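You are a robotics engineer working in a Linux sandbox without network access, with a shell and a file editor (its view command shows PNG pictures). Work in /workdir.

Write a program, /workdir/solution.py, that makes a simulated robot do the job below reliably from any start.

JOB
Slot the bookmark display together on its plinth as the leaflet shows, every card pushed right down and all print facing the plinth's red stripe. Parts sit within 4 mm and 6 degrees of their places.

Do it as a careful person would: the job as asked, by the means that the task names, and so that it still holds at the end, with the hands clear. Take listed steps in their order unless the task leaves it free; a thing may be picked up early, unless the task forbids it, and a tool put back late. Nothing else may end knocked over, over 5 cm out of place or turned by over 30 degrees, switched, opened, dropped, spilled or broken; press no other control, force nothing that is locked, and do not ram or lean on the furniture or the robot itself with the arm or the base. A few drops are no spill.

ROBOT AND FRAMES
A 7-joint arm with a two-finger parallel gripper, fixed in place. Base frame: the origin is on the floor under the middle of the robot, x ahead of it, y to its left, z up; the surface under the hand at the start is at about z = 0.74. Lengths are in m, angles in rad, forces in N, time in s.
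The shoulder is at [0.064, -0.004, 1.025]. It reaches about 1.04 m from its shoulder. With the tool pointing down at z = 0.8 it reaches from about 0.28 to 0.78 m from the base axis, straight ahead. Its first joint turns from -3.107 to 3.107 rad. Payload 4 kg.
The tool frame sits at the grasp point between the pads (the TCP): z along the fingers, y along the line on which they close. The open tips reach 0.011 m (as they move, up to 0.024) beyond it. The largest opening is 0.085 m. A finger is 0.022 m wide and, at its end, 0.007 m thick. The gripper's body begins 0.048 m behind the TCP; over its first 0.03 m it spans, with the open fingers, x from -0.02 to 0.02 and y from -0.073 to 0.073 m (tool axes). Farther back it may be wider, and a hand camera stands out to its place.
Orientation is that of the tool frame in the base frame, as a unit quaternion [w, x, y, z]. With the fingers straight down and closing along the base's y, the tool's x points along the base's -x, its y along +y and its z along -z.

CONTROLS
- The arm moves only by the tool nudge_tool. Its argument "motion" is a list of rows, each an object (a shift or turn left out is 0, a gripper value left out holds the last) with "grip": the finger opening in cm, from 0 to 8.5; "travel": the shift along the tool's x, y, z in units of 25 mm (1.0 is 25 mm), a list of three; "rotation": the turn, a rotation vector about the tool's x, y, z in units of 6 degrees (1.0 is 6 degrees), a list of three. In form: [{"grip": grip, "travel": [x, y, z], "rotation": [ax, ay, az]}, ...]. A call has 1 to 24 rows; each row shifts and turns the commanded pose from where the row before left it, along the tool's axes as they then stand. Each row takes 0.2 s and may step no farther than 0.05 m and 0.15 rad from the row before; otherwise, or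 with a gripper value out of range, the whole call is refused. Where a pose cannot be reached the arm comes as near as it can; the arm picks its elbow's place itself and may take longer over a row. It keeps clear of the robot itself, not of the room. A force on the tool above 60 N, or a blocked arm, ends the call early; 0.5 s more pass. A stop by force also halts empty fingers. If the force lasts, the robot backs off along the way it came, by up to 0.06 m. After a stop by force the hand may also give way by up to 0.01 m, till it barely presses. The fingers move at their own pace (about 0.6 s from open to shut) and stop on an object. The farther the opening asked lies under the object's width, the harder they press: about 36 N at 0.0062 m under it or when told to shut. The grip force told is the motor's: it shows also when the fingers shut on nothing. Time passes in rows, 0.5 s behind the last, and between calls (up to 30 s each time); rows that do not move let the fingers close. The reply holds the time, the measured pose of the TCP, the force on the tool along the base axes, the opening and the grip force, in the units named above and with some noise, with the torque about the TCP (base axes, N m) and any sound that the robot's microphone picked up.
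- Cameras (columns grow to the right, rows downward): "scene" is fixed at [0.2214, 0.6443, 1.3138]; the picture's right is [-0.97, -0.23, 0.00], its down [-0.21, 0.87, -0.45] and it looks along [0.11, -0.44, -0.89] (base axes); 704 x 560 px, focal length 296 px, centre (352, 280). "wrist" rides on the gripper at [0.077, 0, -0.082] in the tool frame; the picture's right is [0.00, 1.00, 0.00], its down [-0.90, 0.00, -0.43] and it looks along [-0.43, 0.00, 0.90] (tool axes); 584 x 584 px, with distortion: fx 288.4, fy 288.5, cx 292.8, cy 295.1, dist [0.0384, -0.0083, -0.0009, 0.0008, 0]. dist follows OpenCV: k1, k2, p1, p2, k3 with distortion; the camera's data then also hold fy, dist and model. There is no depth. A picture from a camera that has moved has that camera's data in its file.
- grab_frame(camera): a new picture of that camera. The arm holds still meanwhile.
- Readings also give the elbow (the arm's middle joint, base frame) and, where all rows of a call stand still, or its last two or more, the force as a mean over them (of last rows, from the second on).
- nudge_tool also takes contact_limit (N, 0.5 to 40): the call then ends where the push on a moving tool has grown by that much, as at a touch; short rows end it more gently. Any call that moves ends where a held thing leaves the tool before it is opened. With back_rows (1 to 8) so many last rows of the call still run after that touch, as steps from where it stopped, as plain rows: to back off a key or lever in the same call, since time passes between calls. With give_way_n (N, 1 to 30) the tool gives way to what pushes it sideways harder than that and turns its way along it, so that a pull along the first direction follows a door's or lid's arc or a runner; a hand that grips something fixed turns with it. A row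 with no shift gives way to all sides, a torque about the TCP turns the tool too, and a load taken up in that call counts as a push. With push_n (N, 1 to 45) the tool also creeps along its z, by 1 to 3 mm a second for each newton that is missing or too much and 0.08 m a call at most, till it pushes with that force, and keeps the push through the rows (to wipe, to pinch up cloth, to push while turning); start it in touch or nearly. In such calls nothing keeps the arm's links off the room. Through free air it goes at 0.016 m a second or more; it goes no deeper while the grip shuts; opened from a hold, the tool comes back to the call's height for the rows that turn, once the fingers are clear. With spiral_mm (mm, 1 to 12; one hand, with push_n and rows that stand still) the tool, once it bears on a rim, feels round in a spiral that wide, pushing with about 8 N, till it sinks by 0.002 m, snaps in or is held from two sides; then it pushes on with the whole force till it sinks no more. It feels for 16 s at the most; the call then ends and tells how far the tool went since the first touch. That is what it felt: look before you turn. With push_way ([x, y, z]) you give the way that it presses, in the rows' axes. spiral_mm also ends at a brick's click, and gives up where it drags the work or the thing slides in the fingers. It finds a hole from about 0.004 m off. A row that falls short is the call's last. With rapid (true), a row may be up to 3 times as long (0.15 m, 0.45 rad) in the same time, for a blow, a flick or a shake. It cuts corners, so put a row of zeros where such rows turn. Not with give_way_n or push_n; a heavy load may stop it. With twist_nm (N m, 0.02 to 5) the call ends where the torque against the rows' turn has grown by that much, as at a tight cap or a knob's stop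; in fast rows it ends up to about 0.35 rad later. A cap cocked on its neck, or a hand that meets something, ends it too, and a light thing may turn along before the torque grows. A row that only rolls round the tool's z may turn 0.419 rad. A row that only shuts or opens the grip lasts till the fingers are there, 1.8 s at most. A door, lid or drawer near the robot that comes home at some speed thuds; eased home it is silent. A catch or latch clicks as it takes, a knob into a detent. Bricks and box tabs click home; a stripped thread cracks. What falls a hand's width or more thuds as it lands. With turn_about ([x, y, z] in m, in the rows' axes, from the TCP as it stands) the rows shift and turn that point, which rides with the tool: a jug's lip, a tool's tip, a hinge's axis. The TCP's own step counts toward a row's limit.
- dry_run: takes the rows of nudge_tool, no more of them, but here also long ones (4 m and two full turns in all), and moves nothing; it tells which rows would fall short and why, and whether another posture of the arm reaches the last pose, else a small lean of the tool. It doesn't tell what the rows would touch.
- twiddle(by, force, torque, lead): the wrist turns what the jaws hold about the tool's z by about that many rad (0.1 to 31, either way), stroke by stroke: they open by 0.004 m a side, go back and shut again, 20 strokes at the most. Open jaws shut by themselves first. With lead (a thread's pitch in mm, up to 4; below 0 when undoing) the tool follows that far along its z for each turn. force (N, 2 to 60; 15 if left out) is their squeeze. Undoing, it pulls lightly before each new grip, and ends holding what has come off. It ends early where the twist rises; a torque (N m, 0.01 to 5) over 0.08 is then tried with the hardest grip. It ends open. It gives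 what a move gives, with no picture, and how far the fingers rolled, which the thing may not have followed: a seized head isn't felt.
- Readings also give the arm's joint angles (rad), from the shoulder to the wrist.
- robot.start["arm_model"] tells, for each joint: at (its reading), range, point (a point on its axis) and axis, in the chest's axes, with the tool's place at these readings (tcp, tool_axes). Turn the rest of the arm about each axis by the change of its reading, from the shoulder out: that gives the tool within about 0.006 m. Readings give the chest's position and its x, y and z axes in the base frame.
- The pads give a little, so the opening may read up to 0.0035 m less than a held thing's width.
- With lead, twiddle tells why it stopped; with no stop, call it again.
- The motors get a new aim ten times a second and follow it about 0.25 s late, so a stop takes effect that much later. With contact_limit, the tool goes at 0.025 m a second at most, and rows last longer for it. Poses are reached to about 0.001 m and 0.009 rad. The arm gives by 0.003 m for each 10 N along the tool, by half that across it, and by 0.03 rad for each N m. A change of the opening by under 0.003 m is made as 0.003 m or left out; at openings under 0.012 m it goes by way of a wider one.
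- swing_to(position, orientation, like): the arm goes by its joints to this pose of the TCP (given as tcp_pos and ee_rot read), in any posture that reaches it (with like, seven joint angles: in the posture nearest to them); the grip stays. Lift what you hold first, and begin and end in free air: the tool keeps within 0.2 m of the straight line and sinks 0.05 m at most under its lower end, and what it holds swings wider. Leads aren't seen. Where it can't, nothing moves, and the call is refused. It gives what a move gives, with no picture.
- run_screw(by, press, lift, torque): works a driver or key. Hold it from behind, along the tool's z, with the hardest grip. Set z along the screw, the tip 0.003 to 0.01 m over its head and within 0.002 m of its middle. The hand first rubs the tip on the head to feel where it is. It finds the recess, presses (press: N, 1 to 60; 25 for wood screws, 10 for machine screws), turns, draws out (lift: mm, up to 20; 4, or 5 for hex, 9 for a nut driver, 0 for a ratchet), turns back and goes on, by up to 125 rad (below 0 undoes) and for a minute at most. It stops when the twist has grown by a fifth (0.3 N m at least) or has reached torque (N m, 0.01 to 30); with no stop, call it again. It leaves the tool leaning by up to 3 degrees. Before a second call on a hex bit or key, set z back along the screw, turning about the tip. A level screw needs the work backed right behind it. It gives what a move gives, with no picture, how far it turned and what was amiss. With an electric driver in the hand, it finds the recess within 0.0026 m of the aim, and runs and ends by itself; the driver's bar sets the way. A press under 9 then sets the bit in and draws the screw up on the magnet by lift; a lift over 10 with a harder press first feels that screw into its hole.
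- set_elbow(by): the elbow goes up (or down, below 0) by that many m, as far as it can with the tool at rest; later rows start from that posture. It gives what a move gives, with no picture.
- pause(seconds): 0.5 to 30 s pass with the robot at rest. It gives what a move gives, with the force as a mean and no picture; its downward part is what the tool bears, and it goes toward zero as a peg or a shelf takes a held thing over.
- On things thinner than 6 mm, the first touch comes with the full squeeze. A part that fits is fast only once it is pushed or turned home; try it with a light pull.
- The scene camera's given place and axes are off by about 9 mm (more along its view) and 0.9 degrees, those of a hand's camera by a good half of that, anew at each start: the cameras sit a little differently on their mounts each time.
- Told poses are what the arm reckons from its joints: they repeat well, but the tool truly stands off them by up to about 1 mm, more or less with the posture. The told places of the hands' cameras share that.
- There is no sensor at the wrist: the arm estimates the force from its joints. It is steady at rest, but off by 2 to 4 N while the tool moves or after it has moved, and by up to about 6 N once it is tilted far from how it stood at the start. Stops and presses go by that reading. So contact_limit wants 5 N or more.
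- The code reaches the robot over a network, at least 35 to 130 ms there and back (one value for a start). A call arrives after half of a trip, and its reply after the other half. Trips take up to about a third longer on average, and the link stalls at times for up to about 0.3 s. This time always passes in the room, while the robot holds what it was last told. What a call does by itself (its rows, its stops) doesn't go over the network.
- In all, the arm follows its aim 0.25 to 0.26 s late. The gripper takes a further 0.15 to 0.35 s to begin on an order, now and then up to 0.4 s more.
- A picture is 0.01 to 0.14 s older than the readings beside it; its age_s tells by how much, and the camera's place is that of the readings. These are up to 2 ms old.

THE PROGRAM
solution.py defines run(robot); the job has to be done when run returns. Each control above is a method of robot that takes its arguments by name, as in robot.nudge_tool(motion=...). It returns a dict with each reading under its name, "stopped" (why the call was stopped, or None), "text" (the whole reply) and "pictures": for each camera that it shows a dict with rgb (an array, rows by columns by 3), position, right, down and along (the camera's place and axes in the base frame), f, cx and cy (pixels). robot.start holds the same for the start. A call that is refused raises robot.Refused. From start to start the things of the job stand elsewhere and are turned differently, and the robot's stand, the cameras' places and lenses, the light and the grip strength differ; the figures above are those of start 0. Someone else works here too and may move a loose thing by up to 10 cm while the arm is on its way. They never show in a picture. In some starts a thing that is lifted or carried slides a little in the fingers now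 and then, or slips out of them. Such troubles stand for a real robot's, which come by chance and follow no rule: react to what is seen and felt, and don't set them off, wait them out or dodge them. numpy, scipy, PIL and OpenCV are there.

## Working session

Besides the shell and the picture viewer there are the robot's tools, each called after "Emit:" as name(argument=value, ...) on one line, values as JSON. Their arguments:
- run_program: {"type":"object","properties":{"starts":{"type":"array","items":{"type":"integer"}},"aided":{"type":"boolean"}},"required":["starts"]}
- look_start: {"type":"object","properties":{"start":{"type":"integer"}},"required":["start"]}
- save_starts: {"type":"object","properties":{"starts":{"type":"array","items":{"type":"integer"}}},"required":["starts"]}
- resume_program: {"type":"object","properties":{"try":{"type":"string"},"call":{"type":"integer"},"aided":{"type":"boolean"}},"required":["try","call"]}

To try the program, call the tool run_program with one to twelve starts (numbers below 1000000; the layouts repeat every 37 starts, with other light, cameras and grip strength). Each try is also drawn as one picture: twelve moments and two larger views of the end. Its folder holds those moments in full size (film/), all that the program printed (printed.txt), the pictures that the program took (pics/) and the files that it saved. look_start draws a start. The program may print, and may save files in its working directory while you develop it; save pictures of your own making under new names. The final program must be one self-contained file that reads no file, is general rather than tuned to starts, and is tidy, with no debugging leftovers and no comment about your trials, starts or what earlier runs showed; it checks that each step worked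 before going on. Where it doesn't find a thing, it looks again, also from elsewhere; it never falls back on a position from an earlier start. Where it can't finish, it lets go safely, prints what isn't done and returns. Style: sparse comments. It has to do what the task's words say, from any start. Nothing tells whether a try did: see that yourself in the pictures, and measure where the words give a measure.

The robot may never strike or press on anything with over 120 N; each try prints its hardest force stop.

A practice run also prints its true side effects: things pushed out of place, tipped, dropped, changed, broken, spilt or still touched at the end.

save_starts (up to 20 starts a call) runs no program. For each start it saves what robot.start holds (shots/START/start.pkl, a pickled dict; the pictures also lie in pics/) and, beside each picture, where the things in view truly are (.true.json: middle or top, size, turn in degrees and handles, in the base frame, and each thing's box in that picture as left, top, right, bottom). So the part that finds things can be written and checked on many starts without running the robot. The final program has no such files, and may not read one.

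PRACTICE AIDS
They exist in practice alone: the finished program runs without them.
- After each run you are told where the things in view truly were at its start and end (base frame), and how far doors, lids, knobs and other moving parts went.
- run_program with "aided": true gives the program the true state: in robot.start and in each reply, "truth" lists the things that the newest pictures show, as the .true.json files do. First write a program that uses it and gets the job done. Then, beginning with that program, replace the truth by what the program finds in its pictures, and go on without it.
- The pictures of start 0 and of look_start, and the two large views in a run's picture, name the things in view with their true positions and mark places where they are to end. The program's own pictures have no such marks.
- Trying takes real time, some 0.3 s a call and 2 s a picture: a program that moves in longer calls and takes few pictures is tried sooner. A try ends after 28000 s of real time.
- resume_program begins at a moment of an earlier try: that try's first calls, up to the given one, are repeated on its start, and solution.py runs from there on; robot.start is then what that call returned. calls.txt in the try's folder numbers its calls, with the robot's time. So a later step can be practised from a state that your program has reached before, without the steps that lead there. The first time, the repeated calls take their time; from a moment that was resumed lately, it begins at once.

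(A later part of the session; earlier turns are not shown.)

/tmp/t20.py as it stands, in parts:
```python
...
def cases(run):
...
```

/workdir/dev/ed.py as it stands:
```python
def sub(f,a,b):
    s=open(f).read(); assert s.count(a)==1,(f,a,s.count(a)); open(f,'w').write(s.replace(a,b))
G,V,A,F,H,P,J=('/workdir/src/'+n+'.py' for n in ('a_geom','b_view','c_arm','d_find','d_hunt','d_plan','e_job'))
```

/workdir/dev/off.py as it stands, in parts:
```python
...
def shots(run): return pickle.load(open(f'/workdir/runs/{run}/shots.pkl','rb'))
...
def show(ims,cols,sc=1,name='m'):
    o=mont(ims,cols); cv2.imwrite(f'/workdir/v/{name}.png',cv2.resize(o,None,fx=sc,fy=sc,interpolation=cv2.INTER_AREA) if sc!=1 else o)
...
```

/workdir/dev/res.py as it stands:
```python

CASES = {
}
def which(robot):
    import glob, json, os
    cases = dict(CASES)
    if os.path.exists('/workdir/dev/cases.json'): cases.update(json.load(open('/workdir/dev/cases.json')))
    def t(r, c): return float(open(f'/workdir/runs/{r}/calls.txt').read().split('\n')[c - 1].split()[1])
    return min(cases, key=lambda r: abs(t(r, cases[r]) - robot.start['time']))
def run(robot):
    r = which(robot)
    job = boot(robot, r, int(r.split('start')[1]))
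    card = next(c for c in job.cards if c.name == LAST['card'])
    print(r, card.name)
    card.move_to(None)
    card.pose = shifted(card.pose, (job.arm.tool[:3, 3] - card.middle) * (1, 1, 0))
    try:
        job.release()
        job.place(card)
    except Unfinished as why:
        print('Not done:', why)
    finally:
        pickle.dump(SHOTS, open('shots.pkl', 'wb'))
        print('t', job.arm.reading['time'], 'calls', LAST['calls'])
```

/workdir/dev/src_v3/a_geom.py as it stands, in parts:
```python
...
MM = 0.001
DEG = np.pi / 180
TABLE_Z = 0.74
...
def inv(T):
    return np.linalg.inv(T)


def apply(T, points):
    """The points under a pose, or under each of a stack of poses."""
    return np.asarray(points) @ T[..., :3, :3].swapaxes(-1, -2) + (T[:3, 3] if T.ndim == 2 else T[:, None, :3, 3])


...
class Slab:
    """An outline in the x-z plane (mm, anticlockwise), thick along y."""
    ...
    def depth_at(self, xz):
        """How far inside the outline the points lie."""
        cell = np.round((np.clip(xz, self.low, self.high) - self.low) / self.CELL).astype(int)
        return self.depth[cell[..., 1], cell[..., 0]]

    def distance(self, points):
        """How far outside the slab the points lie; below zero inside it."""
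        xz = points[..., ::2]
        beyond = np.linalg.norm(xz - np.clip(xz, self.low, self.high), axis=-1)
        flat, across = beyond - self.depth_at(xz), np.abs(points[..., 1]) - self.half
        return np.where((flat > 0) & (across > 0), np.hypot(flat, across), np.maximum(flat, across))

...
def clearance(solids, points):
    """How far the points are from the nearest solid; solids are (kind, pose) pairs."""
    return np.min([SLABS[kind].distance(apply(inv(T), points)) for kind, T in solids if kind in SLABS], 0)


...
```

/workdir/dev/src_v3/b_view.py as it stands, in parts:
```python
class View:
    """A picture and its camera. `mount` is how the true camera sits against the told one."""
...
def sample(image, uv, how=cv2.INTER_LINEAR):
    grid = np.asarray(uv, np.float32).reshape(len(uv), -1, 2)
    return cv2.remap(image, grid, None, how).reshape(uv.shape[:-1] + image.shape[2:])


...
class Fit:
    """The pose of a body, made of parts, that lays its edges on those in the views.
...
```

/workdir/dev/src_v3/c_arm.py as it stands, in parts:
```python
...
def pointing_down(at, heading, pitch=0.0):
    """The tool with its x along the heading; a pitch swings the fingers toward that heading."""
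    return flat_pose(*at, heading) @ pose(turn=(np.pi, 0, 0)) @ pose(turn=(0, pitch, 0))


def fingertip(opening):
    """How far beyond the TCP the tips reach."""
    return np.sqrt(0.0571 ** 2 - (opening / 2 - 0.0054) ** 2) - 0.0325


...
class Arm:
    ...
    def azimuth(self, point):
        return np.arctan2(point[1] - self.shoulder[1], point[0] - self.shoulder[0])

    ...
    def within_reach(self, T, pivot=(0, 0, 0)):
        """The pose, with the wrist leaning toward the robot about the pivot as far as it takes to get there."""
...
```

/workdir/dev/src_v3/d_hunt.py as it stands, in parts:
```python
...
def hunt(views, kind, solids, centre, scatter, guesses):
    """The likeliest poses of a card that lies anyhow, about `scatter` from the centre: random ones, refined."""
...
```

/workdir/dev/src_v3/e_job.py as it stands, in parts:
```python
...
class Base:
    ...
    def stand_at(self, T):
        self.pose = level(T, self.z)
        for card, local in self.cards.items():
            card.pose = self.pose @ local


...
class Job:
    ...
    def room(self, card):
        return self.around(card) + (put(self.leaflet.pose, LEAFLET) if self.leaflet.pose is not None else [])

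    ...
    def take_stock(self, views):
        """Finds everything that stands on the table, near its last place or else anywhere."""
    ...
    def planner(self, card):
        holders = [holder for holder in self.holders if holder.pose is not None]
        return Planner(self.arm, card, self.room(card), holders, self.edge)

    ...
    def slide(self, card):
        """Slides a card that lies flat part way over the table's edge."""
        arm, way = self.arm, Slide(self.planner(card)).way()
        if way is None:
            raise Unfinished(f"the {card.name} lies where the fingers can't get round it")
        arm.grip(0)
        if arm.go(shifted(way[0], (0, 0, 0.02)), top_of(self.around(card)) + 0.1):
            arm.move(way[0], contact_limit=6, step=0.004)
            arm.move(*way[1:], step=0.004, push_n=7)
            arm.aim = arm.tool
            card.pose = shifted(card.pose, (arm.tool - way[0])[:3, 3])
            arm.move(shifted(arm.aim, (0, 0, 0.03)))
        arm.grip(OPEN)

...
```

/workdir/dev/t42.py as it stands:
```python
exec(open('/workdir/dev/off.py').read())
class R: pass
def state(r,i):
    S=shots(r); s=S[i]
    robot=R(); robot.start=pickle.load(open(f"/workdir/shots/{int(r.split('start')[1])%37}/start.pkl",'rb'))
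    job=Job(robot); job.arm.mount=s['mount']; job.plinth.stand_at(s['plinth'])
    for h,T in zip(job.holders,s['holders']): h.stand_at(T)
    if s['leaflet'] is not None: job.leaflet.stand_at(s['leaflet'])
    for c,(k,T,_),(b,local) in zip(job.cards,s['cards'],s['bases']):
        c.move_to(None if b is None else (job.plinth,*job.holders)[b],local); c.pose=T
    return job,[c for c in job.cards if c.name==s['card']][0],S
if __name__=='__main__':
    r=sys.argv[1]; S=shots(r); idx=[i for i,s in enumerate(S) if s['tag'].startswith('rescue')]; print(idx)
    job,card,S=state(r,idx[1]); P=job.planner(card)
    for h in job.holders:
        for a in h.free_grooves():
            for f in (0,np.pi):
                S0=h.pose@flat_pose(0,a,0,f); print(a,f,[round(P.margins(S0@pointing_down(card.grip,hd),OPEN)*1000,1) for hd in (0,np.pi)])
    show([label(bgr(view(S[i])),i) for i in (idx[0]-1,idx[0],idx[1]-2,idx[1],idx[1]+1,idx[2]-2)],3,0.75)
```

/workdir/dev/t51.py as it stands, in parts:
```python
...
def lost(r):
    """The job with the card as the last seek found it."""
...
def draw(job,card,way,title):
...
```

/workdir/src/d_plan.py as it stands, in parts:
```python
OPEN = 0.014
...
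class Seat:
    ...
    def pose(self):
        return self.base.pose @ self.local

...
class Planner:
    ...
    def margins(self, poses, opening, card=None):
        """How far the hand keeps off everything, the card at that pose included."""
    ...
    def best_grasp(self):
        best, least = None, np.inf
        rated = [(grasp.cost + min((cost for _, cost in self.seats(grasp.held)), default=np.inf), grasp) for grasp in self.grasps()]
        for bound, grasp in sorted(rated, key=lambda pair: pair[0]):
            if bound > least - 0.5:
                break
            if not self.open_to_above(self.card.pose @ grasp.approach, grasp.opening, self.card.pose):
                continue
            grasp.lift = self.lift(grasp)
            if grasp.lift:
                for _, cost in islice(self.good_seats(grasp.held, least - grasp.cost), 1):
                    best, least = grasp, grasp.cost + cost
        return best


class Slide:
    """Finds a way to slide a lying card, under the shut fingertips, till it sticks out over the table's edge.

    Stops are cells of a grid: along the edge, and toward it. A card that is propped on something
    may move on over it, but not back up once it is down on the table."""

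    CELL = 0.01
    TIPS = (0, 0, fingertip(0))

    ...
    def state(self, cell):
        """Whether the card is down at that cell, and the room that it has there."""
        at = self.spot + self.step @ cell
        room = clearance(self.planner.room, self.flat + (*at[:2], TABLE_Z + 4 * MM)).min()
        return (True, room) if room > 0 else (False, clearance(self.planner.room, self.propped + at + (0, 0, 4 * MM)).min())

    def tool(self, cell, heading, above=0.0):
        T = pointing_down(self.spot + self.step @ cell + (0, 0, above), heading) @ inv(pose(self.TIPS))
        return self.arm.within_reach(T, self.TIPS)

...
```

```bash
cd /workdir; cat > dev/t60.py <<'EOF'
exec(open('/workdir/dev/t51.py').read().split("if __name__")[0])
import json
def picview(run,n,ref):
    d=json.load(open(f'/workdir/runs/{run}/pics/{n:03d}_wrist.json')); d['rgb']=cv2.imread(f'/workdir/runs/{run}/pics/{n:03d}_wrist.png')[:,:,::-1]
    v=View(d,inv(ref['told'])@ref['tool'],OPEN); v.mount=ref['mount']; return v
def lost53():
    r='055_start53'; S=shots(r); i=[i for i,s in enumerate(S) if s['tag'].startswith('watch<sight<carry')][0]
    job,card,S=state(r,i); job.edge=S[i]['edge']
    f='/tmp/lost_53.pkl'
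    if not os.path.exists(f):
        vs=[picview('054_start53',n,S[i]) for n in (55,57,60,62,65,67,70)]
        job.take_stock(vs); room=job.room(card)
        fit=max((Fit(vs,card.parts,T,(4*MM,)*3+(0.03,)*3,(0.01,)*3+(0.1,)*3,room) for T in hunt(vs,card.kind,room,np.array([.5,.35,.75]),0.08,[card.pose])),key=lambda f:(f.share-.45)*f.count)
        print(fit.share,fit.count)
        pickle.dump((fit.pose,[b.pose for b in (job.plinth,*job.holders,job.leaflet)]),open(f,'wb'))
    card.pose,B=pickle.load(open(f,'rb'))
    for b,T in zip((job.plinth,*job.holders,job.leaflet),B): b.stand_at(T)
    return job,card
if __name__=='__main__':
    job,card=lost53(); print(card.middle*1000,card.pose[:3,1])
    P=job.planner(card); s=Slide(P)
    for heading in job.arm.azimuth(s.spot) + np.array([0, -45, 45, -90, 90, -135, 135,180]) * DEG:
        descent = [s.tool((0, 0), heading, above) for above in np.arange(0.2, 0.005, -0.01)]
        print(np.degrees(heading).round(), P.margins(np.array(descent), 0).min()*1000)
    for j in range(3,-8,-1): print(' '.join(f"{'d' if s.state((i,j))[0] else 'p'}{s.state((i,j))[1]*1000:5.1f}" for i in range(-14,3)))
    show([draw(job,card,None,'53')],1)
EOF
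python3 dev/t60.py
```

```text
Traceback (most recent call last):
  File "/workdir/dev/t60.py", line 1, in <module>
    exec(open('/workdir/dev/t51.py').read().split("if __name__")[0])
    ~~~~^^^^^^^^^^^^^^^^^^^^^^^^^^^^^^^^^^^^^^^^^^^^^^^^^^^^^^^^^^^^
  File "<string>", line 1
    exec(open('/workdir/dev/t42.py').read().split("
                                                  ^
SyntaxError: unterminated string literal (detected at line 1)
```

View /workdir/v/m.png

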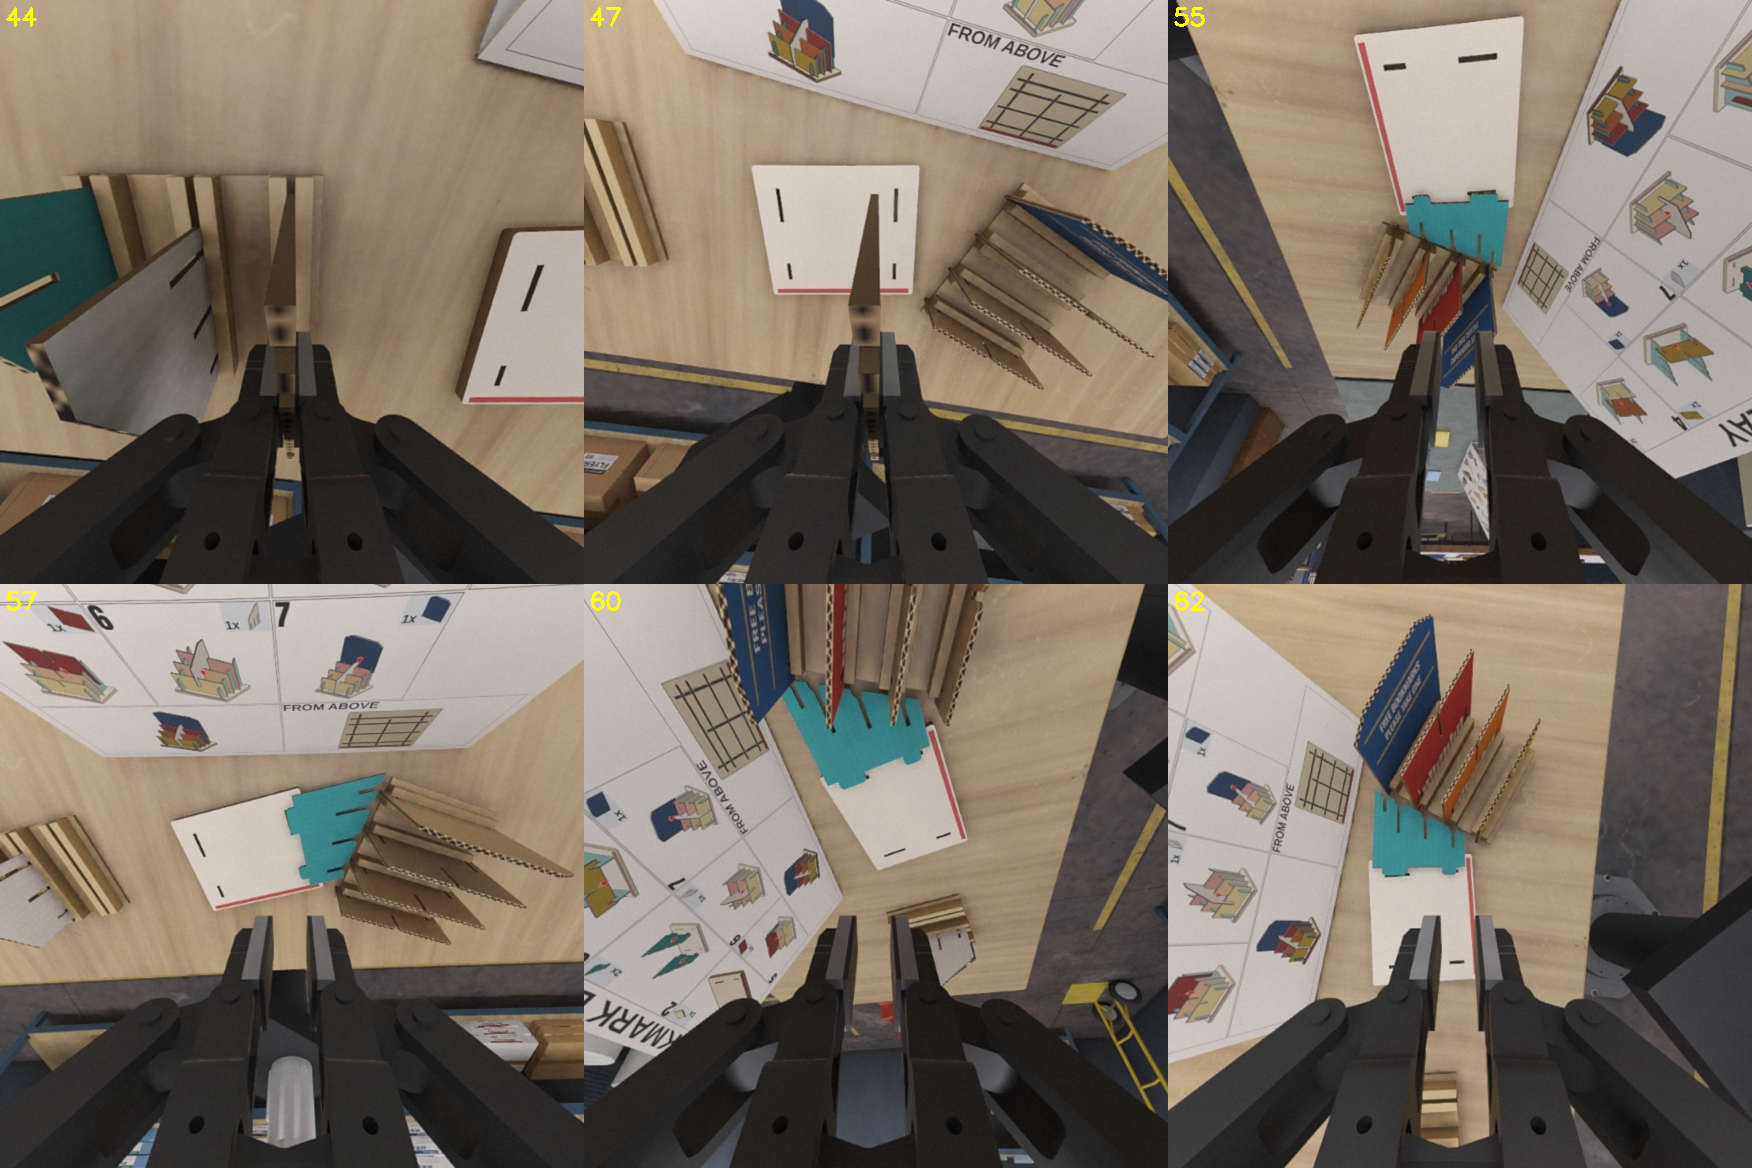

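```bash
cd /workdir; sed -i '1s/.*/exec(open("\/workdir\/dev\/t51.py").read().rsplit("if __name__",1)[0])/' dev/t60.py; python3 dev/t60.py
```

```text
0.9058260175578612 2506
[528.34 328.33 749.32] [ 0.09 -0.06  0.99]
37.0 -12.425706013939514
-8.0 -20.46312544759002
82.0 7.3490624334049475
-53.0 -5.778370647895311
127.0 7.3490624334049475
-98.0 7.3490624334049475
172.0 0.16896919172413802
217.0 -12.425706013939514
p -5.9 p -5.9 p -5.9 p -5.9 p -5.9 p -5.9 p -5.3 p -4.5 p -3.4 p -2.4 p -1.4 p -0.5 p  0.4 p -2.0 p -3.8 p -5.0 p -5.2
p -5.8 p -5.8 p -5.9 p -5.9 p -5.9 p -5.9 p -5.1 p -4.1 p -3.0 p -2.3 p -1.2 p -0.2 p  0.9 p  0.7 p -1.9 p -4.7 p -5.0
p -5.8 p -5.8 p -5.8 p -5.8 p -5.8 p -5.7 p -4.7 p -3.9 p -3.0 p -2.0 p -1.2 p -0.2 p  0.9 p  2.0 p -2.0 p -4.5 p -5.0
p -5.8 p -5.8 p -5.8 p -5.8 p -5.8 p -5.7 p -4.6 p -3.5 p -2.5 p -1.7 p -0.9 p  0.4 p  1.2 p  2.1 p -0.7 p -2.1 p -4.8
p -5.3 p -5.3 p -5.7 p -5.8 p -5.8 p -5.3 p -4.4 p -3.5 p -2.5 p -1.4 p -0.5 p  0.5 p  2.1 p  3.0 p  3.8 p -1.8 p -4.8
p -5.0 p -5.3 p -5.3 p -5.3 p -5.3 p -5.1 p -4.1 p -3.0 p -2.2 p -1.4 p -0.0 p  1.0 p  2.1 p  3.3 p  4.4 p -1.1 p -4.3
p -4.4 p -4.7 p -4.7 p -5.0 p -5.0 p -5.0 p -3.8 p -3.0 p -2.7 p -3.0 p -3.0 p -2.7 p -2.6 p -2.9 p -2.8 p -2.6 p -2.9
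p -3.7 p -4.1 p -4.1 p -4.1 p -4.4 p -4.4 p -3.7 p -2.9 p -3.0 p -3.0 p -2.8 p -3.0 p -2.9 p -2.9 p -2.9 p -3.0 p -2.9
p -2.7 p -2.8 p -3.3 p -3.3 p -3.7 p -3.7 p -3.3 p -3.0 p -3.0 p -3.0 p -2.9 p -3.0 p -2.9 p -2.9 p -2.8 p -2.9 p -3.0
p -2.9 p -2.9 p -3.0 p -2.9 p -2.9 p -2.8 p -2.7 p -3.0 p -2.9 p -2.9 p -3.0 p -3.0 p -2.8 p -3.0 p -2.9 p -2.9 p -2.6
p -2.7 p -2.5 p -2.8 p -3.0 p -3.0 p -2.9 p -2.7 p -2.9 p -3.0 p -3.0 p -2.9 p -2.9 p -3.0 p -3.0 p -2.9 p -3.0 p -2.9
```

```bash
cd /workdir; python3 - <<'EOF'
s=open('src/d_plan.py').read()
head=s[:s.index('class Slide:')]
new='''class Relief:
    """How high the things round a lying card stand over the table, up to 4 cm. What overhangs the card is left out."""

    CELL = 4 * MM

    def __init__(self, planner):
        self.origin = planner.edge @ pose((-0.7, -0.15, 0))
        grid = np.stack(np.meshgrid(np.arange(0, 1.4, self.CELL), np.arange(0, 0.7, self.CELL), 0), -1)[:, :, 0]
        floor, lying = apply(self.origin, grid), planner.card.pose
        heights = np.max([z * (clearance(planner.room, floor + (0, 0, z)) < MM) for z in np.arange(0, 41, 2) * MM], 0)
        card = (lying[:3, 3] - floor) @ lying[:3, 1] / lying[2, 1]
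        under = planner.slab.distance(apply(inv(lying), floor + card[..., None] * (0, 0, 1))) < self.CELL
        heights[under] = np.clip(card - planner.slab.half, 0, heights)[under]
        self.maps = np.float32(np.dstack([heights, cv2.dilate(heights, np.ones((5, 5)))]))

    def at(self, points):
        """The heights at the points, and the greatest ones near them."""
        return sample(self.maps, apply(inv(self.origin), points)[:, :2] / self.CELL, cv2.INTER_NEAREST).T


class Slide:
    """Finds a way to slide a lying card, under the shut fingertips, till it sticks out over the table's edge.

    Stops are cells of a grid: along the edge, and toward it. The card rides over what it lies on,
    but climbs no step."""

    CELL, STEP_UP = 0.01, 5 * MM
    TIPS = (0, 0, fingertip(0))
    SLOPES = np.array(list(product(np.arange(-15, 16) * 0.03, repeat=2)))

    def __init__(self, planner, relief, spot):
        self.planner, self.arm, self.relief = planner, planner.arm, relief
        lying, edge = planner.card.pose, planner.edge
        self.spot = np.r_[apply(lying, spot)[:2], TABLE_Z]
        levelled = pose(turn=np.cross(lying[:3, 1] * np.sign(lying[2, 1]), (0, 0, 1)))
        self.points = apply(levelled, (planner.skin - spot) @ lying[:3, :3].T)
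        self.tilts = np.float32(self.SLOPES @ self.points[:, :2].T)
        self.along, inward, _ = apply(inv(edge) @ lying, [spot, planner.slab.weight]).min(0) - (0, 0.014, 0)
        self.rows = max(round(inward / self.CELL), 1)
        self.step = edge[:3, :2] * (self.CELL, -inward / self.rows)
        self.ground, self.rest = cache(self.ground), cache(self.rest)

    def ground(self, cell):
        return self.relief.at(self.spot + self.step @ cell + self.points)

    def rest(self, cell):
        """The height of the pressed card's underside at the spot, and at all of its points."""
        lifts = (self.ground(cell)[0] - self.tilts).max(1)
        return lifts.min(), lifts.min() + self.tilts[lifts.argmin()]

    def tool(self, cell, heading, above=0.0):
        at = self.spot + self.step @ cell + (0, 0, self.rest(cell)[0] + 2 * self.planner.slab.half + above)
        return self.arm.within_reach(pointing_down(at, heading) @ inv(pose(self.TIPS)), self.TIPS)

    def way(self):
        """The tool's poses from the card to the edge, or None."""
        queue, seen = [], set()
        for heading in self.arm.azimuth(self.spot) + np.array([0, -45, 45, -90, 90, -135, 135]) * DEG:
            descent = [self.tool((0, 0), heading, above) for above in np.arange(0.2, 0.005, -0.01)]
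            if self.planner.margins(np.array(descent), 0).min() > MM:
                queue.append((0, 0, heading, [(0, 0)]))
        while queue:
            _, cost, heading, cells = heappop(queue)
            i, j = last = cells[-1]
            if j == self.rows and len(cells) > 7:
                return [self.tool(cell, heading) for cell in cells]
            for cell in product((i - 1, i, i + 1), (j - 1, j, min(j + 1, self.rows))):
                blocked, tight = (self.ground(cell) - self.rest(last)[1]).max(1) > self.STEP_UP
                if blocked or (cell, heading) in seen:
                    continue
                seen.add((cell, heading))
                T = self.tool(cell, heading, 0.01)
                room = self.planner.margins(T, 0)
                if room > 0 and T[2, 2] < -0.87 and abs(self.along + cell[0] * self.CELL) < 0.5:
                    total = cost + np.hypot(cell[0] - i, cell[1] - j) * (1 + 3 * max(1 - room / 0.01, tight))
                    heappush(queue, (total + 1.5 * (self.rows - cell[1]), total, heading, cells + [cell]))
'''
open('src/d_plan.py','w').write(head+new)
exec(open('/workdir/dev/ed.py').read())
sub(P,'''                    best, least = grasp, grasp.cost + cost
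        return best
''','''                    best, least = grasp, grasp.cost + cost
        return best

    def best_slide(self):
        """The tool's way for sliding the card to the table's edge, pressing on its middle or else beside that."""
        if abs(self.card.pose[2, 1]) < 0.9:
            return None
        relief = Relief(self)
        spots = self.slab.weight + 0.035 * np.array([(0, 0, 0), (1, 0, 0), (-1, 0, 0), (0, 0, 1), (0, 0, -1)])
        inside = Slab(self.slab.hull[:, ::2] / MM).depth_at(spots[:, ::2]) > 0.01
        return next(filter(None, (Slide(self, relief, spot).way() for spot in spots[inside])), None)
''')
sub(J,"Slide(self.planner(card)).way()","self.planner(card).best_slide()")
EOF
cat > dev/t61.py <<'EOF'
exec(open("/workdir/dev/t60.py").read().rsplit("if __name__",1)[0])
ims=[]
for r in sys.argv[1:]:
    job,card=lost53() if r=='53' else lost(r); t0=time.time(); way=job.planner(card).best_slide(); t1=time.time()-t0
    ims.append(draw(job,card,way,r)); print(r,card.name,way and len(way),f'{t1:.0f}s',way and max(np.degrees(np.arccos(-T[2,2])) for T in way))
    if way: print('   z',[round((apply(T,Slide.TIPS)[2]-.74)*1000) for T in way])
show(ims,3)
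EOF
python3 dev/t61.py 53 049_start0 049_start8 052_start2 052_start5 052_start13
```

```text
53 side card 1 27 1s 0.0
   z [13, 15, 16, 16, 16, 16, 16, 16, 16, 16, 16, 16, 15, 14, 12, 12, 12, 4, 4, 4, 4, 4, 4, 4, 4, 4, 4]
049_start0 side card 1 31 1s 0.0
   z [16, 16, 16, 16, 16, 16, 16, 16, 16, 16, 16, 16, 16, 16, 16, 16, 16, 15, 14, 13, 12, 12, 11, 10, 10, 9, 4, 4, 4, 4, 4]
049_start8 yellow tier 62 1s 12.000000000000018
   z [7, 7, 4, 4, 4, 4, 4, 4, 4, 4, 4, 4, 4, 4, 4, 4, 4, 4, 4, 4, 4, 4, 4, 4, 4, 4, 4, 4, 4, 4, 4, 4, 4, 4, 4, 4, 4, 4, 4, 4, 4, 4, 4, 4, 4, 4, 4, 4, 4, 4, 4, 4, 4, 4, 4, 4, 4, 4, 4, 4, 4, 4]
052_start2 red tier 10 1s 0.0
   z [7, 4, 4, 4, 4, 4, 4, 4, 4, 4]
052_start5 divider 48 2s 6.000000000000086
   z [4, 4, 4, 4, 4, 4, 4, 4, 4, 4, 4, 4, 4, 4, 4, 4, 4, 4, 4, 4, 4, 4, 4, 4, 4, 4, 4, 4, 4, 4, 4, 4, 4, 4, 4, 4, 4, 4, 4, 4, 4, 4, 4, 4, 4, 4, 4, 4]
052_start13 header 50 2s 20.49999999999999
   z [10, 4, 4, 4, 4, 4, 4, 4, 4, 4, 4, 4, 4, 4, 4, 4, 4, 4, 4, 4, 4, 4, 4, 4, 4, 4, 4, 4, 4, 4, 4, 4, 4, 4, 4, 4, 4, 4, 4, 4, 4, 4, 4, 4, 4, 4, 4, 4, 4, 4]
```

View /workdir/v/m.png

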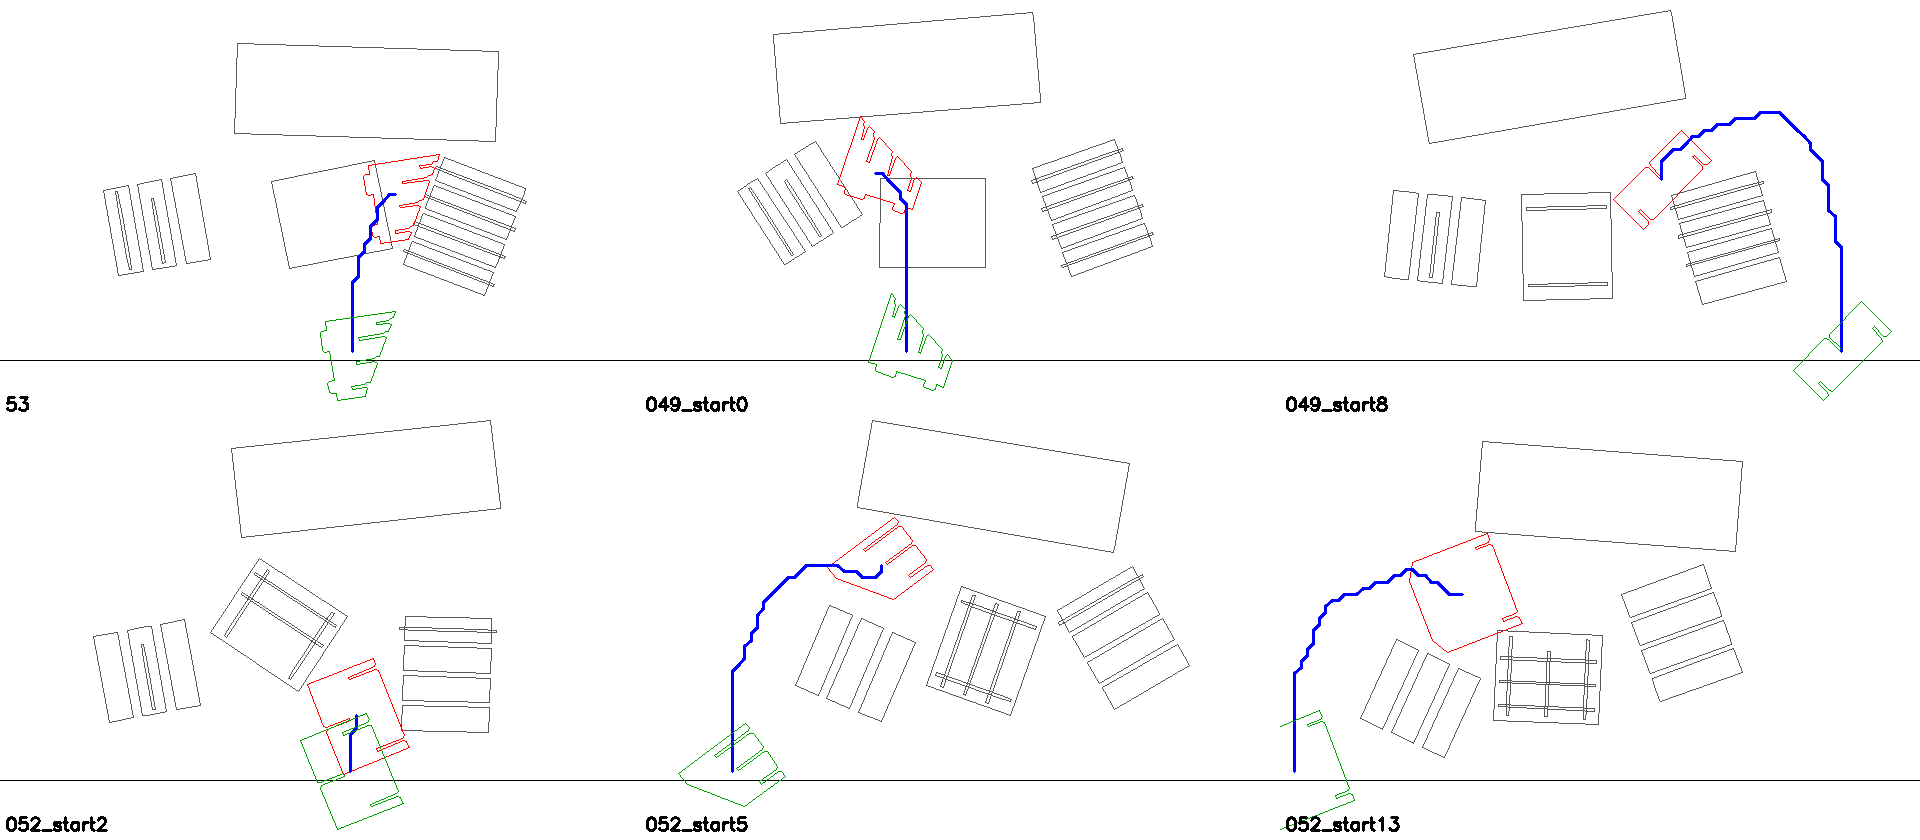

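```bash
cd /workdir; python3 - <<'EOF'
import json,shutil
shutil.copy('runs/055_start53/shots.pkl','/tmp/shots53.pkl')
import pickle
S=pickle.load(open('/tmp/shots53.pkl','rb'))
i=[i for i,s in enumerate(S) if s['tag'].startswith('watch<sight<carry')][0]
print([(s['tag'][:12],s['time']) for s in S[:i+2]])
pickle.dump(S[:i+1],open('runs/054_start53/shots.pkl','wb'))
c=json.load(open('dev/cases.json')); c['054_start53']=38; json.dump(c,open('dev/cases.json','w'))
for r,n in c.items(): print(r,open(f'runs/{r}/calls.txt').read().split('\n')[n-1])
EOF
./mk dev/xlib.py dev/res.py
```

```text
[('scene', 1.6), ('overview<sur', 8.3), ('survey', 15.8), ('survey', 23.7), ('survey', 31.5), ('crossview<wi', 36.0), ('overview<wid', 42.4), ('overview<wid', 45.4), ('crossview<wi', 51.6), ('close_look<l', 68.1), ('grab<fetch<p', 69.9), ('grab<fetch<p', 74.4), ('watch<lift<f', 75.8), ('watch<sight<', 79.9), ('watch<sight<', 87.4)]
049_start0 38 83.8 s nudge_tool
049_start8 85 162.9 s nudge_tool
052_start2 138 264.0 s nudge_tool
052_start5 208 396.9 s nudge_tool
052_start13 182 330.8 s nudge_tool
052_start10 110 200.1 s nudge_tool
049_start21 81 165.2 s nudge_tool
054_start53 38 88.5 s nudge_tool
```

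Emit:
resume_program(try="054_start53", call=38, aided=true)

```text
start 53: the program ran to its end; ended at 433 s after 113 calls; force stops 0; side effects: cd side0 on the floor; picture: runs/056_start53/film.png
truly, at the start (base frame, m): display plinth middle [0.427, 0.398, 0.746], turned -34.0 degrees; yellow tier card middle [0.498, 0.204, 0.781], turned -66.0 degrees; orange tier card middle [0.542, 0.223, 0.793], turned -66.0 degrees; red tier card middle [0.586, 0.242, 0.804], turned -66.0 degrees; header card middle [0.63, 0.262, 0.818], turned -66.0 degrees; side card middle [0.261, 0.555, 0.809], turned -35.0 degrees; side card middle [0.171, 0.618, 0.809], turned -35.0 degrees; divider card middle [0.211, 0.578, 0.813], turned -35.0 degrees; grooved card holder middle [0.216, 0.586, 0.753], turned 55.0 degrees
truly, at the end (base frame, m): display plinth middle [0.378, 0.359, 0.746], turned -58.0 degrees; yellow tier card middle [0.498, 0.204, 0.781], turned -66.0 degrees; orange tier card middle [0.543, 0.222, 0.793], turned -66.0 degrees; red tier card middle [0.586, 0.242, 0.804], turned -66.0 degrees; header card middle [0.63, 0.262, 0.818], turned -66.0 degrees; side card middle [0.171, 0.618, 0.809], turned -35.0 degrees; divider card middle [0.211, 0.578, 0.813], turned -35.0 degrees; bookmark display leaflet middle [0.623, 0.513, 0.873], turned -47.0 degrees; grooved card holder middle [0.564, 0.233, 0.753], turned -66.0 degrees
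054_start53 side card 1
  seek side card 1 calls 2-17 34s base None true[ 0.2  0.8 -0.8] yaw -177.5 tilt 96/97
  plan none 1s
  slide side card 1 calls 17-27 50s base None 
  rescue side card 1 calls 17-27 50s base None 
  refused swing_to ['look_round', 'seek'] it found no way there; nothing moved
  refused swing_to ['look_round', 'seek'] it found no way there; nothing moved
  stop ['look_round', 'seek', 'place'] None call 49
  seek side card 1 calls 27-52 67s base None true[ 1.   0.3 -0.4] yaw 92.7 tilt 90/90
  plan none 2s
  slide side card 1 calls 52-60 31s base None 
  rescue side card 1 calls 52-60 31s base None 
  refused swing_to ['look_round', 'seek'] it found no way there; nothing moved
  refused swing_to ['look_round', 'seek'] it found no way there; nothing moved
  stop ['look_round', 'seek', 'place'] None call 82
  refused swing_to ['look_round', 'seek'] it found no way there; nothing moved
  refused swing_to ['look_round', 'seek'] it found no way there; nothing moved
  seek side card 1 calls 60-107 158s base None true[ 139.5 -159.4 -462.1] yaw -167.7 tilt 90/0
Not done: the side card 1 fell and was not found
t 432.8 calls 107
```

```bash
cd /workdir; grep -v "fit side\|fit groove\|fit leaflet" runs/056_start53/log.txt | cut -c1-230 | head -120
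```

```text
===== side card 1
-- seek
    swing like [1.04, 0.62, -0.0, 1.07, 0.35, 1.51, 1.4] got [1.04, 0.62, 0.01, 1.07, 0.34, 1.5, 1.4]
[0] look_round<seek<place t=96.6 call=5
    swing like [0.72, 0.99, -0.0, 0.28, 0.0, 1.95, 0.0] got [0.73, 0.99, 0.04, 0.28, -0.03, 1.95, 0.01]
[1] look_round<seek<place t=101.6 call=7
    swing like [0.41, 0.62, -0.0, 1.07, -0.35, 1.51, -1.4] got [0.43, 0.62, 0.03, 1.07, -0.36, 1.52, -1.39]
[2] look_round<seek<place t=106.5 call=9
    swing like [1.14, 0.49, -0.0, 1.34, 0.51, 1.46, -1.89] got [1.15, 0.48, 0.03, 1.34, 0.5, 1.46, -1.88]
[3] crossview<wide_views<seek t=109.8 call=11
    swing like [0.39, -0.49, -0.0, 2.36, 0.0, 0.66, 0.0] got [0.39, -0.49, 0.0, 2.36, -0.0, 0.66, 0.01]
[4] overview<wide_views<seek t=116.2 call=13
    swing like [1.26, -0.49, -0.0, 2.36, 0.0, 0.66, 0.0] got [1.23, -0.49, -0.0, 2.36, -0.03, 0.66, 0.04]
[5] overview<wide_views<seek t=119.2 call=15
    swing like [0.51, 0.49, -0.0, 1.34, -0.51, 1.46, 1.89] got [0.5, 0.49, -0.02, 1.33, -0.5, 1.46, 1.89]
[6] crossview<wide_views<seek t=125.5 call=17
    fit plinth 2 0.84 2715 [ 0.   0.1 -0.2  0.  -0.  -0. ] true[-0.   1.   0.2] yaw -0.3 tilt 0/0
  take_stock -> None
-- rescue
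  plan none 1s
-- slide
    swing like [0.64, 0.69, -0.0, 1.04, -0.0, 1.41, -2.36] got [0.66, 0.69, 0.05, 1.04, -0.03, 1.41, -2.33]
-- seek
    swing like [1.3, 0.12, -0.0, 1.81, 0.32, 1.37, 1.04] got [1.31, 0.12, 0.01, 1.82, 0.32, 1.37, 1.04]
[7] look_round<seek<place t=188.8 call=30
    swing like [0.69, 0.52, -0.0, 1.24, 0.0, 1.73, 0.0] got [0.68, 0.52, -0.0, 1.24, 0.0, 1.73, 0.0]
[8] look_round<seek<place t=192.8 call=32
    swing like [0.08, 0.12, -0.0, 1.81, -0.32, 1.37, -1.04] got [0.13, 0.12, 0.06, 1.82, -0.32, 1.38, -1.04]
[9] look_round<seek<place t=196.6 call=34
    swing like [1.14, 0.49, -0.0, 1.34, 0.51, 1.46, -1.89] got [1.14, 0.48, 0.01, 1.34, 0.51, 1.46, -1.89]
[10] crossview<wide_views<seek t=200.2 call=36
    swing like [0.39, -0.49, -0.0, 2.36, 0.0, 0.66, 0.0] got [0.39, -0.49, 0.0, 2.36, 0.0, 0.66, 0.0]
[11] overview<wide_views<seek t=206.5 call=38
    swing like [1.26, -0.49, -0.0, 2.36, 0.0, 0.66, 0.0] got [1.23, -0.49, -0.01, 2.36, -0.03, 0.66, 0.04]
[12] overview<wide_views<seek t=209.6 call=40
    swing like [0.51, 0.49, -0.0, 1.34, -0.51, 1.46, 1.89] got [0.5, 0.48, -0.02, 1.34, -0.5, 1.46, 1.89]
[13] crossview<wide_views<seek t=215.8 call=42
    fit plinth 2 0.39 2462 [10.  -5.5 -0.3  0.  -0.  -0.8] true[-25.6   0.6   0.3] yaw -0.5 tilt 0/0
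    fit plinth 2 0.39 2481 [17.9 19.5 -1.1 -0.  -0.  -1.1] true[-0.7  8.9  1.1] yaw -0.2 tilt 0/0
    fit plinth 2 0.44 2459 [-6.9  6.2 -0.2  0.  -0.  -0.8] true[24.4  0.6  0.2] yaw -0.5 tilt 0/0
    fit plinth 2 0.44 2459 [ -6.7 -15.8  -0.2   0.    0.   -0.8] true[24.1  0.6  0.2] yaw -0.5 tilt 0/0
    fit plinth 2 0.09 2300 [-5.9  7.2 -0.8  0.   0.  -1.2] true[ 24.3 -44.3   0.8] yaw -0.1 tilt 0/0
    fit plinth 2 0.18 2466 [-4.7 -4.8 -1.  -0.  -0.  -1.3] true[-0.6 33.3  1. ] yaw -0.0 tilt 0/0
    fit plinth 2 0.72 2472 [-3.8  5.9 -0.6  0.  -0.  -0.8] true[-0.7  0.6  0.6] yaw -0.5 tilt 0/0
    fit plinth 2 0.40 2467 [-3.8 -8.3 -1.1 -0.  -0.  -1.1] true[-0.6 -7.3  1.1] yaw -0.2 tilt 0/0
    fit plinth 2 0.21 2295 [-3.   6.3 -1.1 -0.   0.  -1.2] true[ -0.7 -43.9   1.1] yaw -0.1 tilt 0/0
    fit plinth 2 0.14 2446 [-1.7 -5.7 -0.7 -0.  -0.  -1.5] true[-25.8  33.4   0.7] yaw 0.2 tilt 0/0
    fit plinth 2 0.39 2462 [-1.   5.5 -0.3  0.  -0.  -0.8] true[-25.6   0.6   0.3] yaw -0.5 tilt 0/0
    fit plinth 2 0.28 2460 [  0.6 -14.8  -0.7  -0.   -0.    1.1] true[-27.2  -0.2   0.7] yaw -2.4 tilt 0/0
    fit plinth 2 0.11 2284 [-0.   5.7 -0.9 -0.  -0.  -1.3] true[-25.5 -43.8   0.9] yaw 0.0 tilt 0/0
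    fit plinth 2 0.09 2277 [ 8.5 -6.6 -0.1 -0.   0.  -1.9] true[-58.2  33.1   0.1] yaw 0.6 tilt 0/0
    fit plinth 2 0.23 2289 [ 9.1  5.7 -0.5 -0.   0.  -0.1] true[-57.7   0.6   0.5] yaw -1.2 tilt 0/0
    fit plinth 2 0.16 2304 [  7.  -13.5  -0.6  -0.   -0.    2.3] true[-55.6   0.3   0.6] yaw -3.6 tilt 0/0
    fit plinth 2 0.07 2220 [ 7.4 11.9  0.1 -0.  -0.  -4.9] true[-51.5 -54.1  -0.1] yaw 3.6 tilt 0/0
  take_stock -> None
    swing like [1.1, 0.4, -0.0, 1.44, 0.34, 1.41, 1.25] got [1.12, 0.4, 0.03, 1.44, 0.33, 1.4, 1.26]
[14] look_round<seek<place t=230.9 call=44
  refused swing_to ['look_round', 'seek'] it found no way there; nothing moved
{'position': [0.4885771947988764, 0.34088297710994325, 1.04], 'orientation': [np.float64(0.05721717232724139), np.float64(0.9298115368724083), np.float64(0.32449470918941736), np.float64(-0.16395086092460925)], 'like': [0.67154909
    swing like [1.03, 0.51, 0.02, 1.23, 0.27, 1.55, 1.01] got [1.01, 0.51, -0.0, 1.22, 0.28, 1.56, 1.0]
    swing like [0.94, 0.62, 0.02, 1.02, 0.2, 1.7, 0.75] got [0.93, 0.63, 0.0, 1.01, 0.21, 1.7, 0.74]
    swing like [0.85, 0.74, 0.01, 0.81, 0.13, 1.84, 0.5] got [0.85, 0.74, 0.0, 0.81, 0.14, 1.84, 0.5]
    swing like [0.76, 0.85, 0.01, 0.6, 0.07, 1.99, 0.25] got [0.76, 0.85, 0.0, 0.61, 0.07, 1.98, 0.25]
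  refused swing_to ['look_round', 'seek'] it found no way there; nothing moved
{'position': [0.4885771947988764, 0.34088297710994325, 1.04], 'orientation': [np.float64(0.05721717232724139), np.float64(0.9298115368724083), np.float64(0.32449470918941736), np.float64(-0.16395086092460925)], 'like': [0.67154909
    nudge_tool 3 None tcp [0.4773, 0.3475, 1.0421] F [0.4, -1.5, -1.1] o 0.014 STOP None ['joint angles: [0.703, 0.902, -0.023, 0.508, 0.049, 2.051, 0.106]', 'out of reach, approached as far as the arm can: row 2 (row 2: joint 6 a
[15] look_round<seek<place t=238.2 call=50
    swing like [0.25, 0.4, -0.0, 1.44, -0.34, 1.41, -1.25] got [0.25, 0.4, 0.0, 1.44, -0.34, 1.41, -1.25]
[16] look_round<seek<place t=243.0 call=52
-- rescue
  plan none 2s
-- slide
    swing like [0.71, 0.42, -0.0, 1.51, -0.0, 1.22, -2.36] got [0.72, 0.42, 0.01, 1.51, -0.0, 1.22, -2.35]
-- seek
    swing like [1.33, 0.11, -0.0, 1.82, 0.32, 1.37, 1.04] got [1.27, 0.12, -0.07, 1.82, 0.33, 1.38, 1.03]
[17] look_round<seek<place t=287.1 call=63
    swing like [0.72, 0.51, -0.0, 1.26, 0.0, 1.72, 0.0] got [0.71, 0.51, -0.01, 1.26, 0.0, 1.72, -0.0]
[18] look_round<seek<place t=291.1 call=65
    swing like [0.11, 0.11, -0.0, 1.82, -0.32, 1.37, -1.04] got [0.18, 0.11, 0.08, 1.83, -0.33, 1.37, -1.02]
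[19] look_round<seek<place t=294.9 call=67
    swing like [1.17, 0.47, -0.0, 1.36, 0.51, 1.46, -1.9] got [1.16, 0.48, -0.0, 1.36, 0.51, 1.46, -1.9]
[20] crossview<wide_views<seek t=298.5 call=69
    swing like [0.41, -0.49, -0.0, 2.36, 0.0, 0.66, 0.0] got [0.42, -0.49, 0.01, 2.36, 0.01, 0.67, -0.0]
[21] overview<wide_views<seek t=304.9 call=71
    swing like [1.29, -0.49, -0.0, 2.36, 0.0, 0.66, 0.0] got [1.31, -0.49, 0.01, 2.36, 0.02, 0.66, -0.02]
[22] overview<wide_views<seek t=308.0 call=73
    swing like [0.53, 0.47, -0.0, 1.36, -0.51, 1.46, 1.9] got [0.51, 0.47, -0.04, 1.36, -0.49, 1.45, 1.88]
[23] crossview<wide_views<seek t=314.4 call=75
    fit plinth 2 0.04 2467 [ 5.5  5.9 -0.2  0.   0.   5.2] true[-14.3 -58.4   0.2] yaw -28.6 tilt 0/0
    fit plinth 2 0.08 2465 [14.6 -5.4 -0.2  0.  -0.  -6.1] true[ 16.4 -13.5   0.2] yaw -17.4 tilt 0/0
    fit plinth 2 0.05 2491 [ 11.1 -15.1  -0.1  -0.    0.    2.9] true[ 17.  -28.3   0.1] yaw -26.3 tilt 0/0
    fit plinth 2 0.02 2460 [ 8.3 -3.5  0.   0.   0.   2.1] true[ 18.9 -61.8  -0. ] yaw -25.5 tilt 0/0
    fit plinth 2 0.02 2290 [11.5  8.9 -0.1  0.  -0.   5. ] true[  9.6 -96.6   0.1] yaw -28.5 tilt 0/0
    fit plinth 2 0.09 2472 [ -3.6 -10.8  -0.2   0.   -0.   -6.3] true[12.  -8.5  0.2] yaw -17.2 tilt 0/0
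    fit plinth 2 0.04 2490 [ 11.4 -11.7  -0.2   0.   -0.    6.2] true[ -7.2 -30.3   0.2] yaw -29.7 tilt 0/0
    fit plinth 2 0.02 2463 [13.2 -2.   0.1 -0.   0.   2.6] true[ -8.6 -62.3  -0.1] yaw -26.1 tilt 0/0
    fit plinth 2 0.04 2214 [-0.4 17.2  0.1  0.   0.  -8.9] true[  23.8 -101.3   -0.1] yaw -14.6 tilt 0/0
    fit plinth 2 0.08 2465 [  2.4 -10.5  -0.1  -0.   -0.   -4.5] true[-16.1 -11.3   0.1] yaw -18.9 tilt 0/0
    fit plinth 2 0.05 2489 [-10.7 -13.2  -0.3   0.   -0.    7.2] true[ -7.5 -28.6   0.3] yaw -30.7 tilt 0/0
    fit plinth 2 0.02 2385 [-4.1 13.3  0.1 -0.  -0.   5.7] true[-18.1 -76.5  -0.1] yaw -29.2 tilt 0/0
    fit plinth 2 0.05 2237 [ 10.6  12.5  -0.3  -0.   -0.  -10. ] true[  -7.7 -102.     0.3] yaw -13.5 tilt 0/0
    fit plinth 2 0.06 2461 [-14.4 -12.1   0.1   0.    0.    2. ] true[-22.4  -7.6  -0.1] yaw -25.5 tilt 0/0
    fit plinth 2 0.03 2458 [ 5.9 10.6 -0.1  0.   0.  -6.2] true[-36.5 -57.4   0.1] yaw -17.3 tilt 0/0
    fit plinth 2 0.02 2336 [12.4 11.2 -0.  -0.  -0.  -5.6] true[-41.4 -80.1   0. ] yaw -17.9 tilt 0/0
    fit plinth 2 0.09 2247 [ 18.3   7.5  -0.2  -0.   -0.  -12.4] true[ -33.3 -103.7    0.2] yaw -11.0 tilt 0/0
    fit plinth 2 0.96 2485 [-4.  -2.1 -0.6  0.   0.   1.7] true[-0.1  0.6  0.6] yaw 0.3 tilt 0/0
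    fit plinth 2 0.58 2469 [-8.3 -1.8 -0.3  0.  -0.   1.7] true[-25.    0.7   0.3] yaw 0.3 tilt 0/0
    fit plinth 2 0.57 2474 [13.9  0.6 -0.3  0.   0.  -1.3] true[24.9  0.7  0.3] yaw 0.3 tilt 0/0
    fit plinth 2 0.57 2384 [-0.1 -3.4 -0.6 -0.  -0.   1.6] true[0.1 7.3 0.6] yaw -179.6 tilt 0/0
  take_stock -> None
    swing like [0.91, 1.02, -0.0, 0.29, 0.37, 1.75, 1.52] got [0.91, 1.01, 0.04, 0.29, 0.32, 1.75, 1.53]
[24] look_round<seek<place t=330.9 call=77
  refused swing_to ['look_round', 'seek'] it found no way there; nothing moved
{'position': [0.7042850531353892, 0.45975544071936164, 1.04], 'orientation': [np.float64(-0.051624364763967714), np.float64(0.9386473734913384), np.float64(0.3004361059924404), np.float64(0.16128911747736602)], 'like': [0.61953914
    swing like [0.85, 1.04, 0.04, 0.24, 0.26, 1.72, 1.22] got [0.86, 1.01, 0.04, 0.29, 0.26, 1.7, 1.22]
    swing like [0.8, 1.06, 0.03, 0.19, 0.2, 1.7, 0.92] got [0.8, 0.99, 0.03, 0.33, 0.19, 1.6, 0.9]
    swing like [0.74, 1.09, 0.02, 0.14, 0.13, 1.68, 0.61] got [0.73, 1.0, -0.05, 0.3, 0.2, 1.57, 0.58]
    swing like [0.68, 1.11, 0.01, 0.09, 0.07, 1.65, 0.31] got [0.67, 1.02, -0.06, 0.28, 0.13, 1.52, 0.29]
  refused swing_to ['look_round', 'seek'] it found no way there; nothing moved
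{'position': [0.7042850531353892, 0.45975544071936164, 1.04], 'orientation': [np.float64(-0.051624364763967714), np.float64(0.9386473734913384), np.float64(0.3004361059924404), np.float64(0.16128911747736602)], 'like': [0.61953914
```

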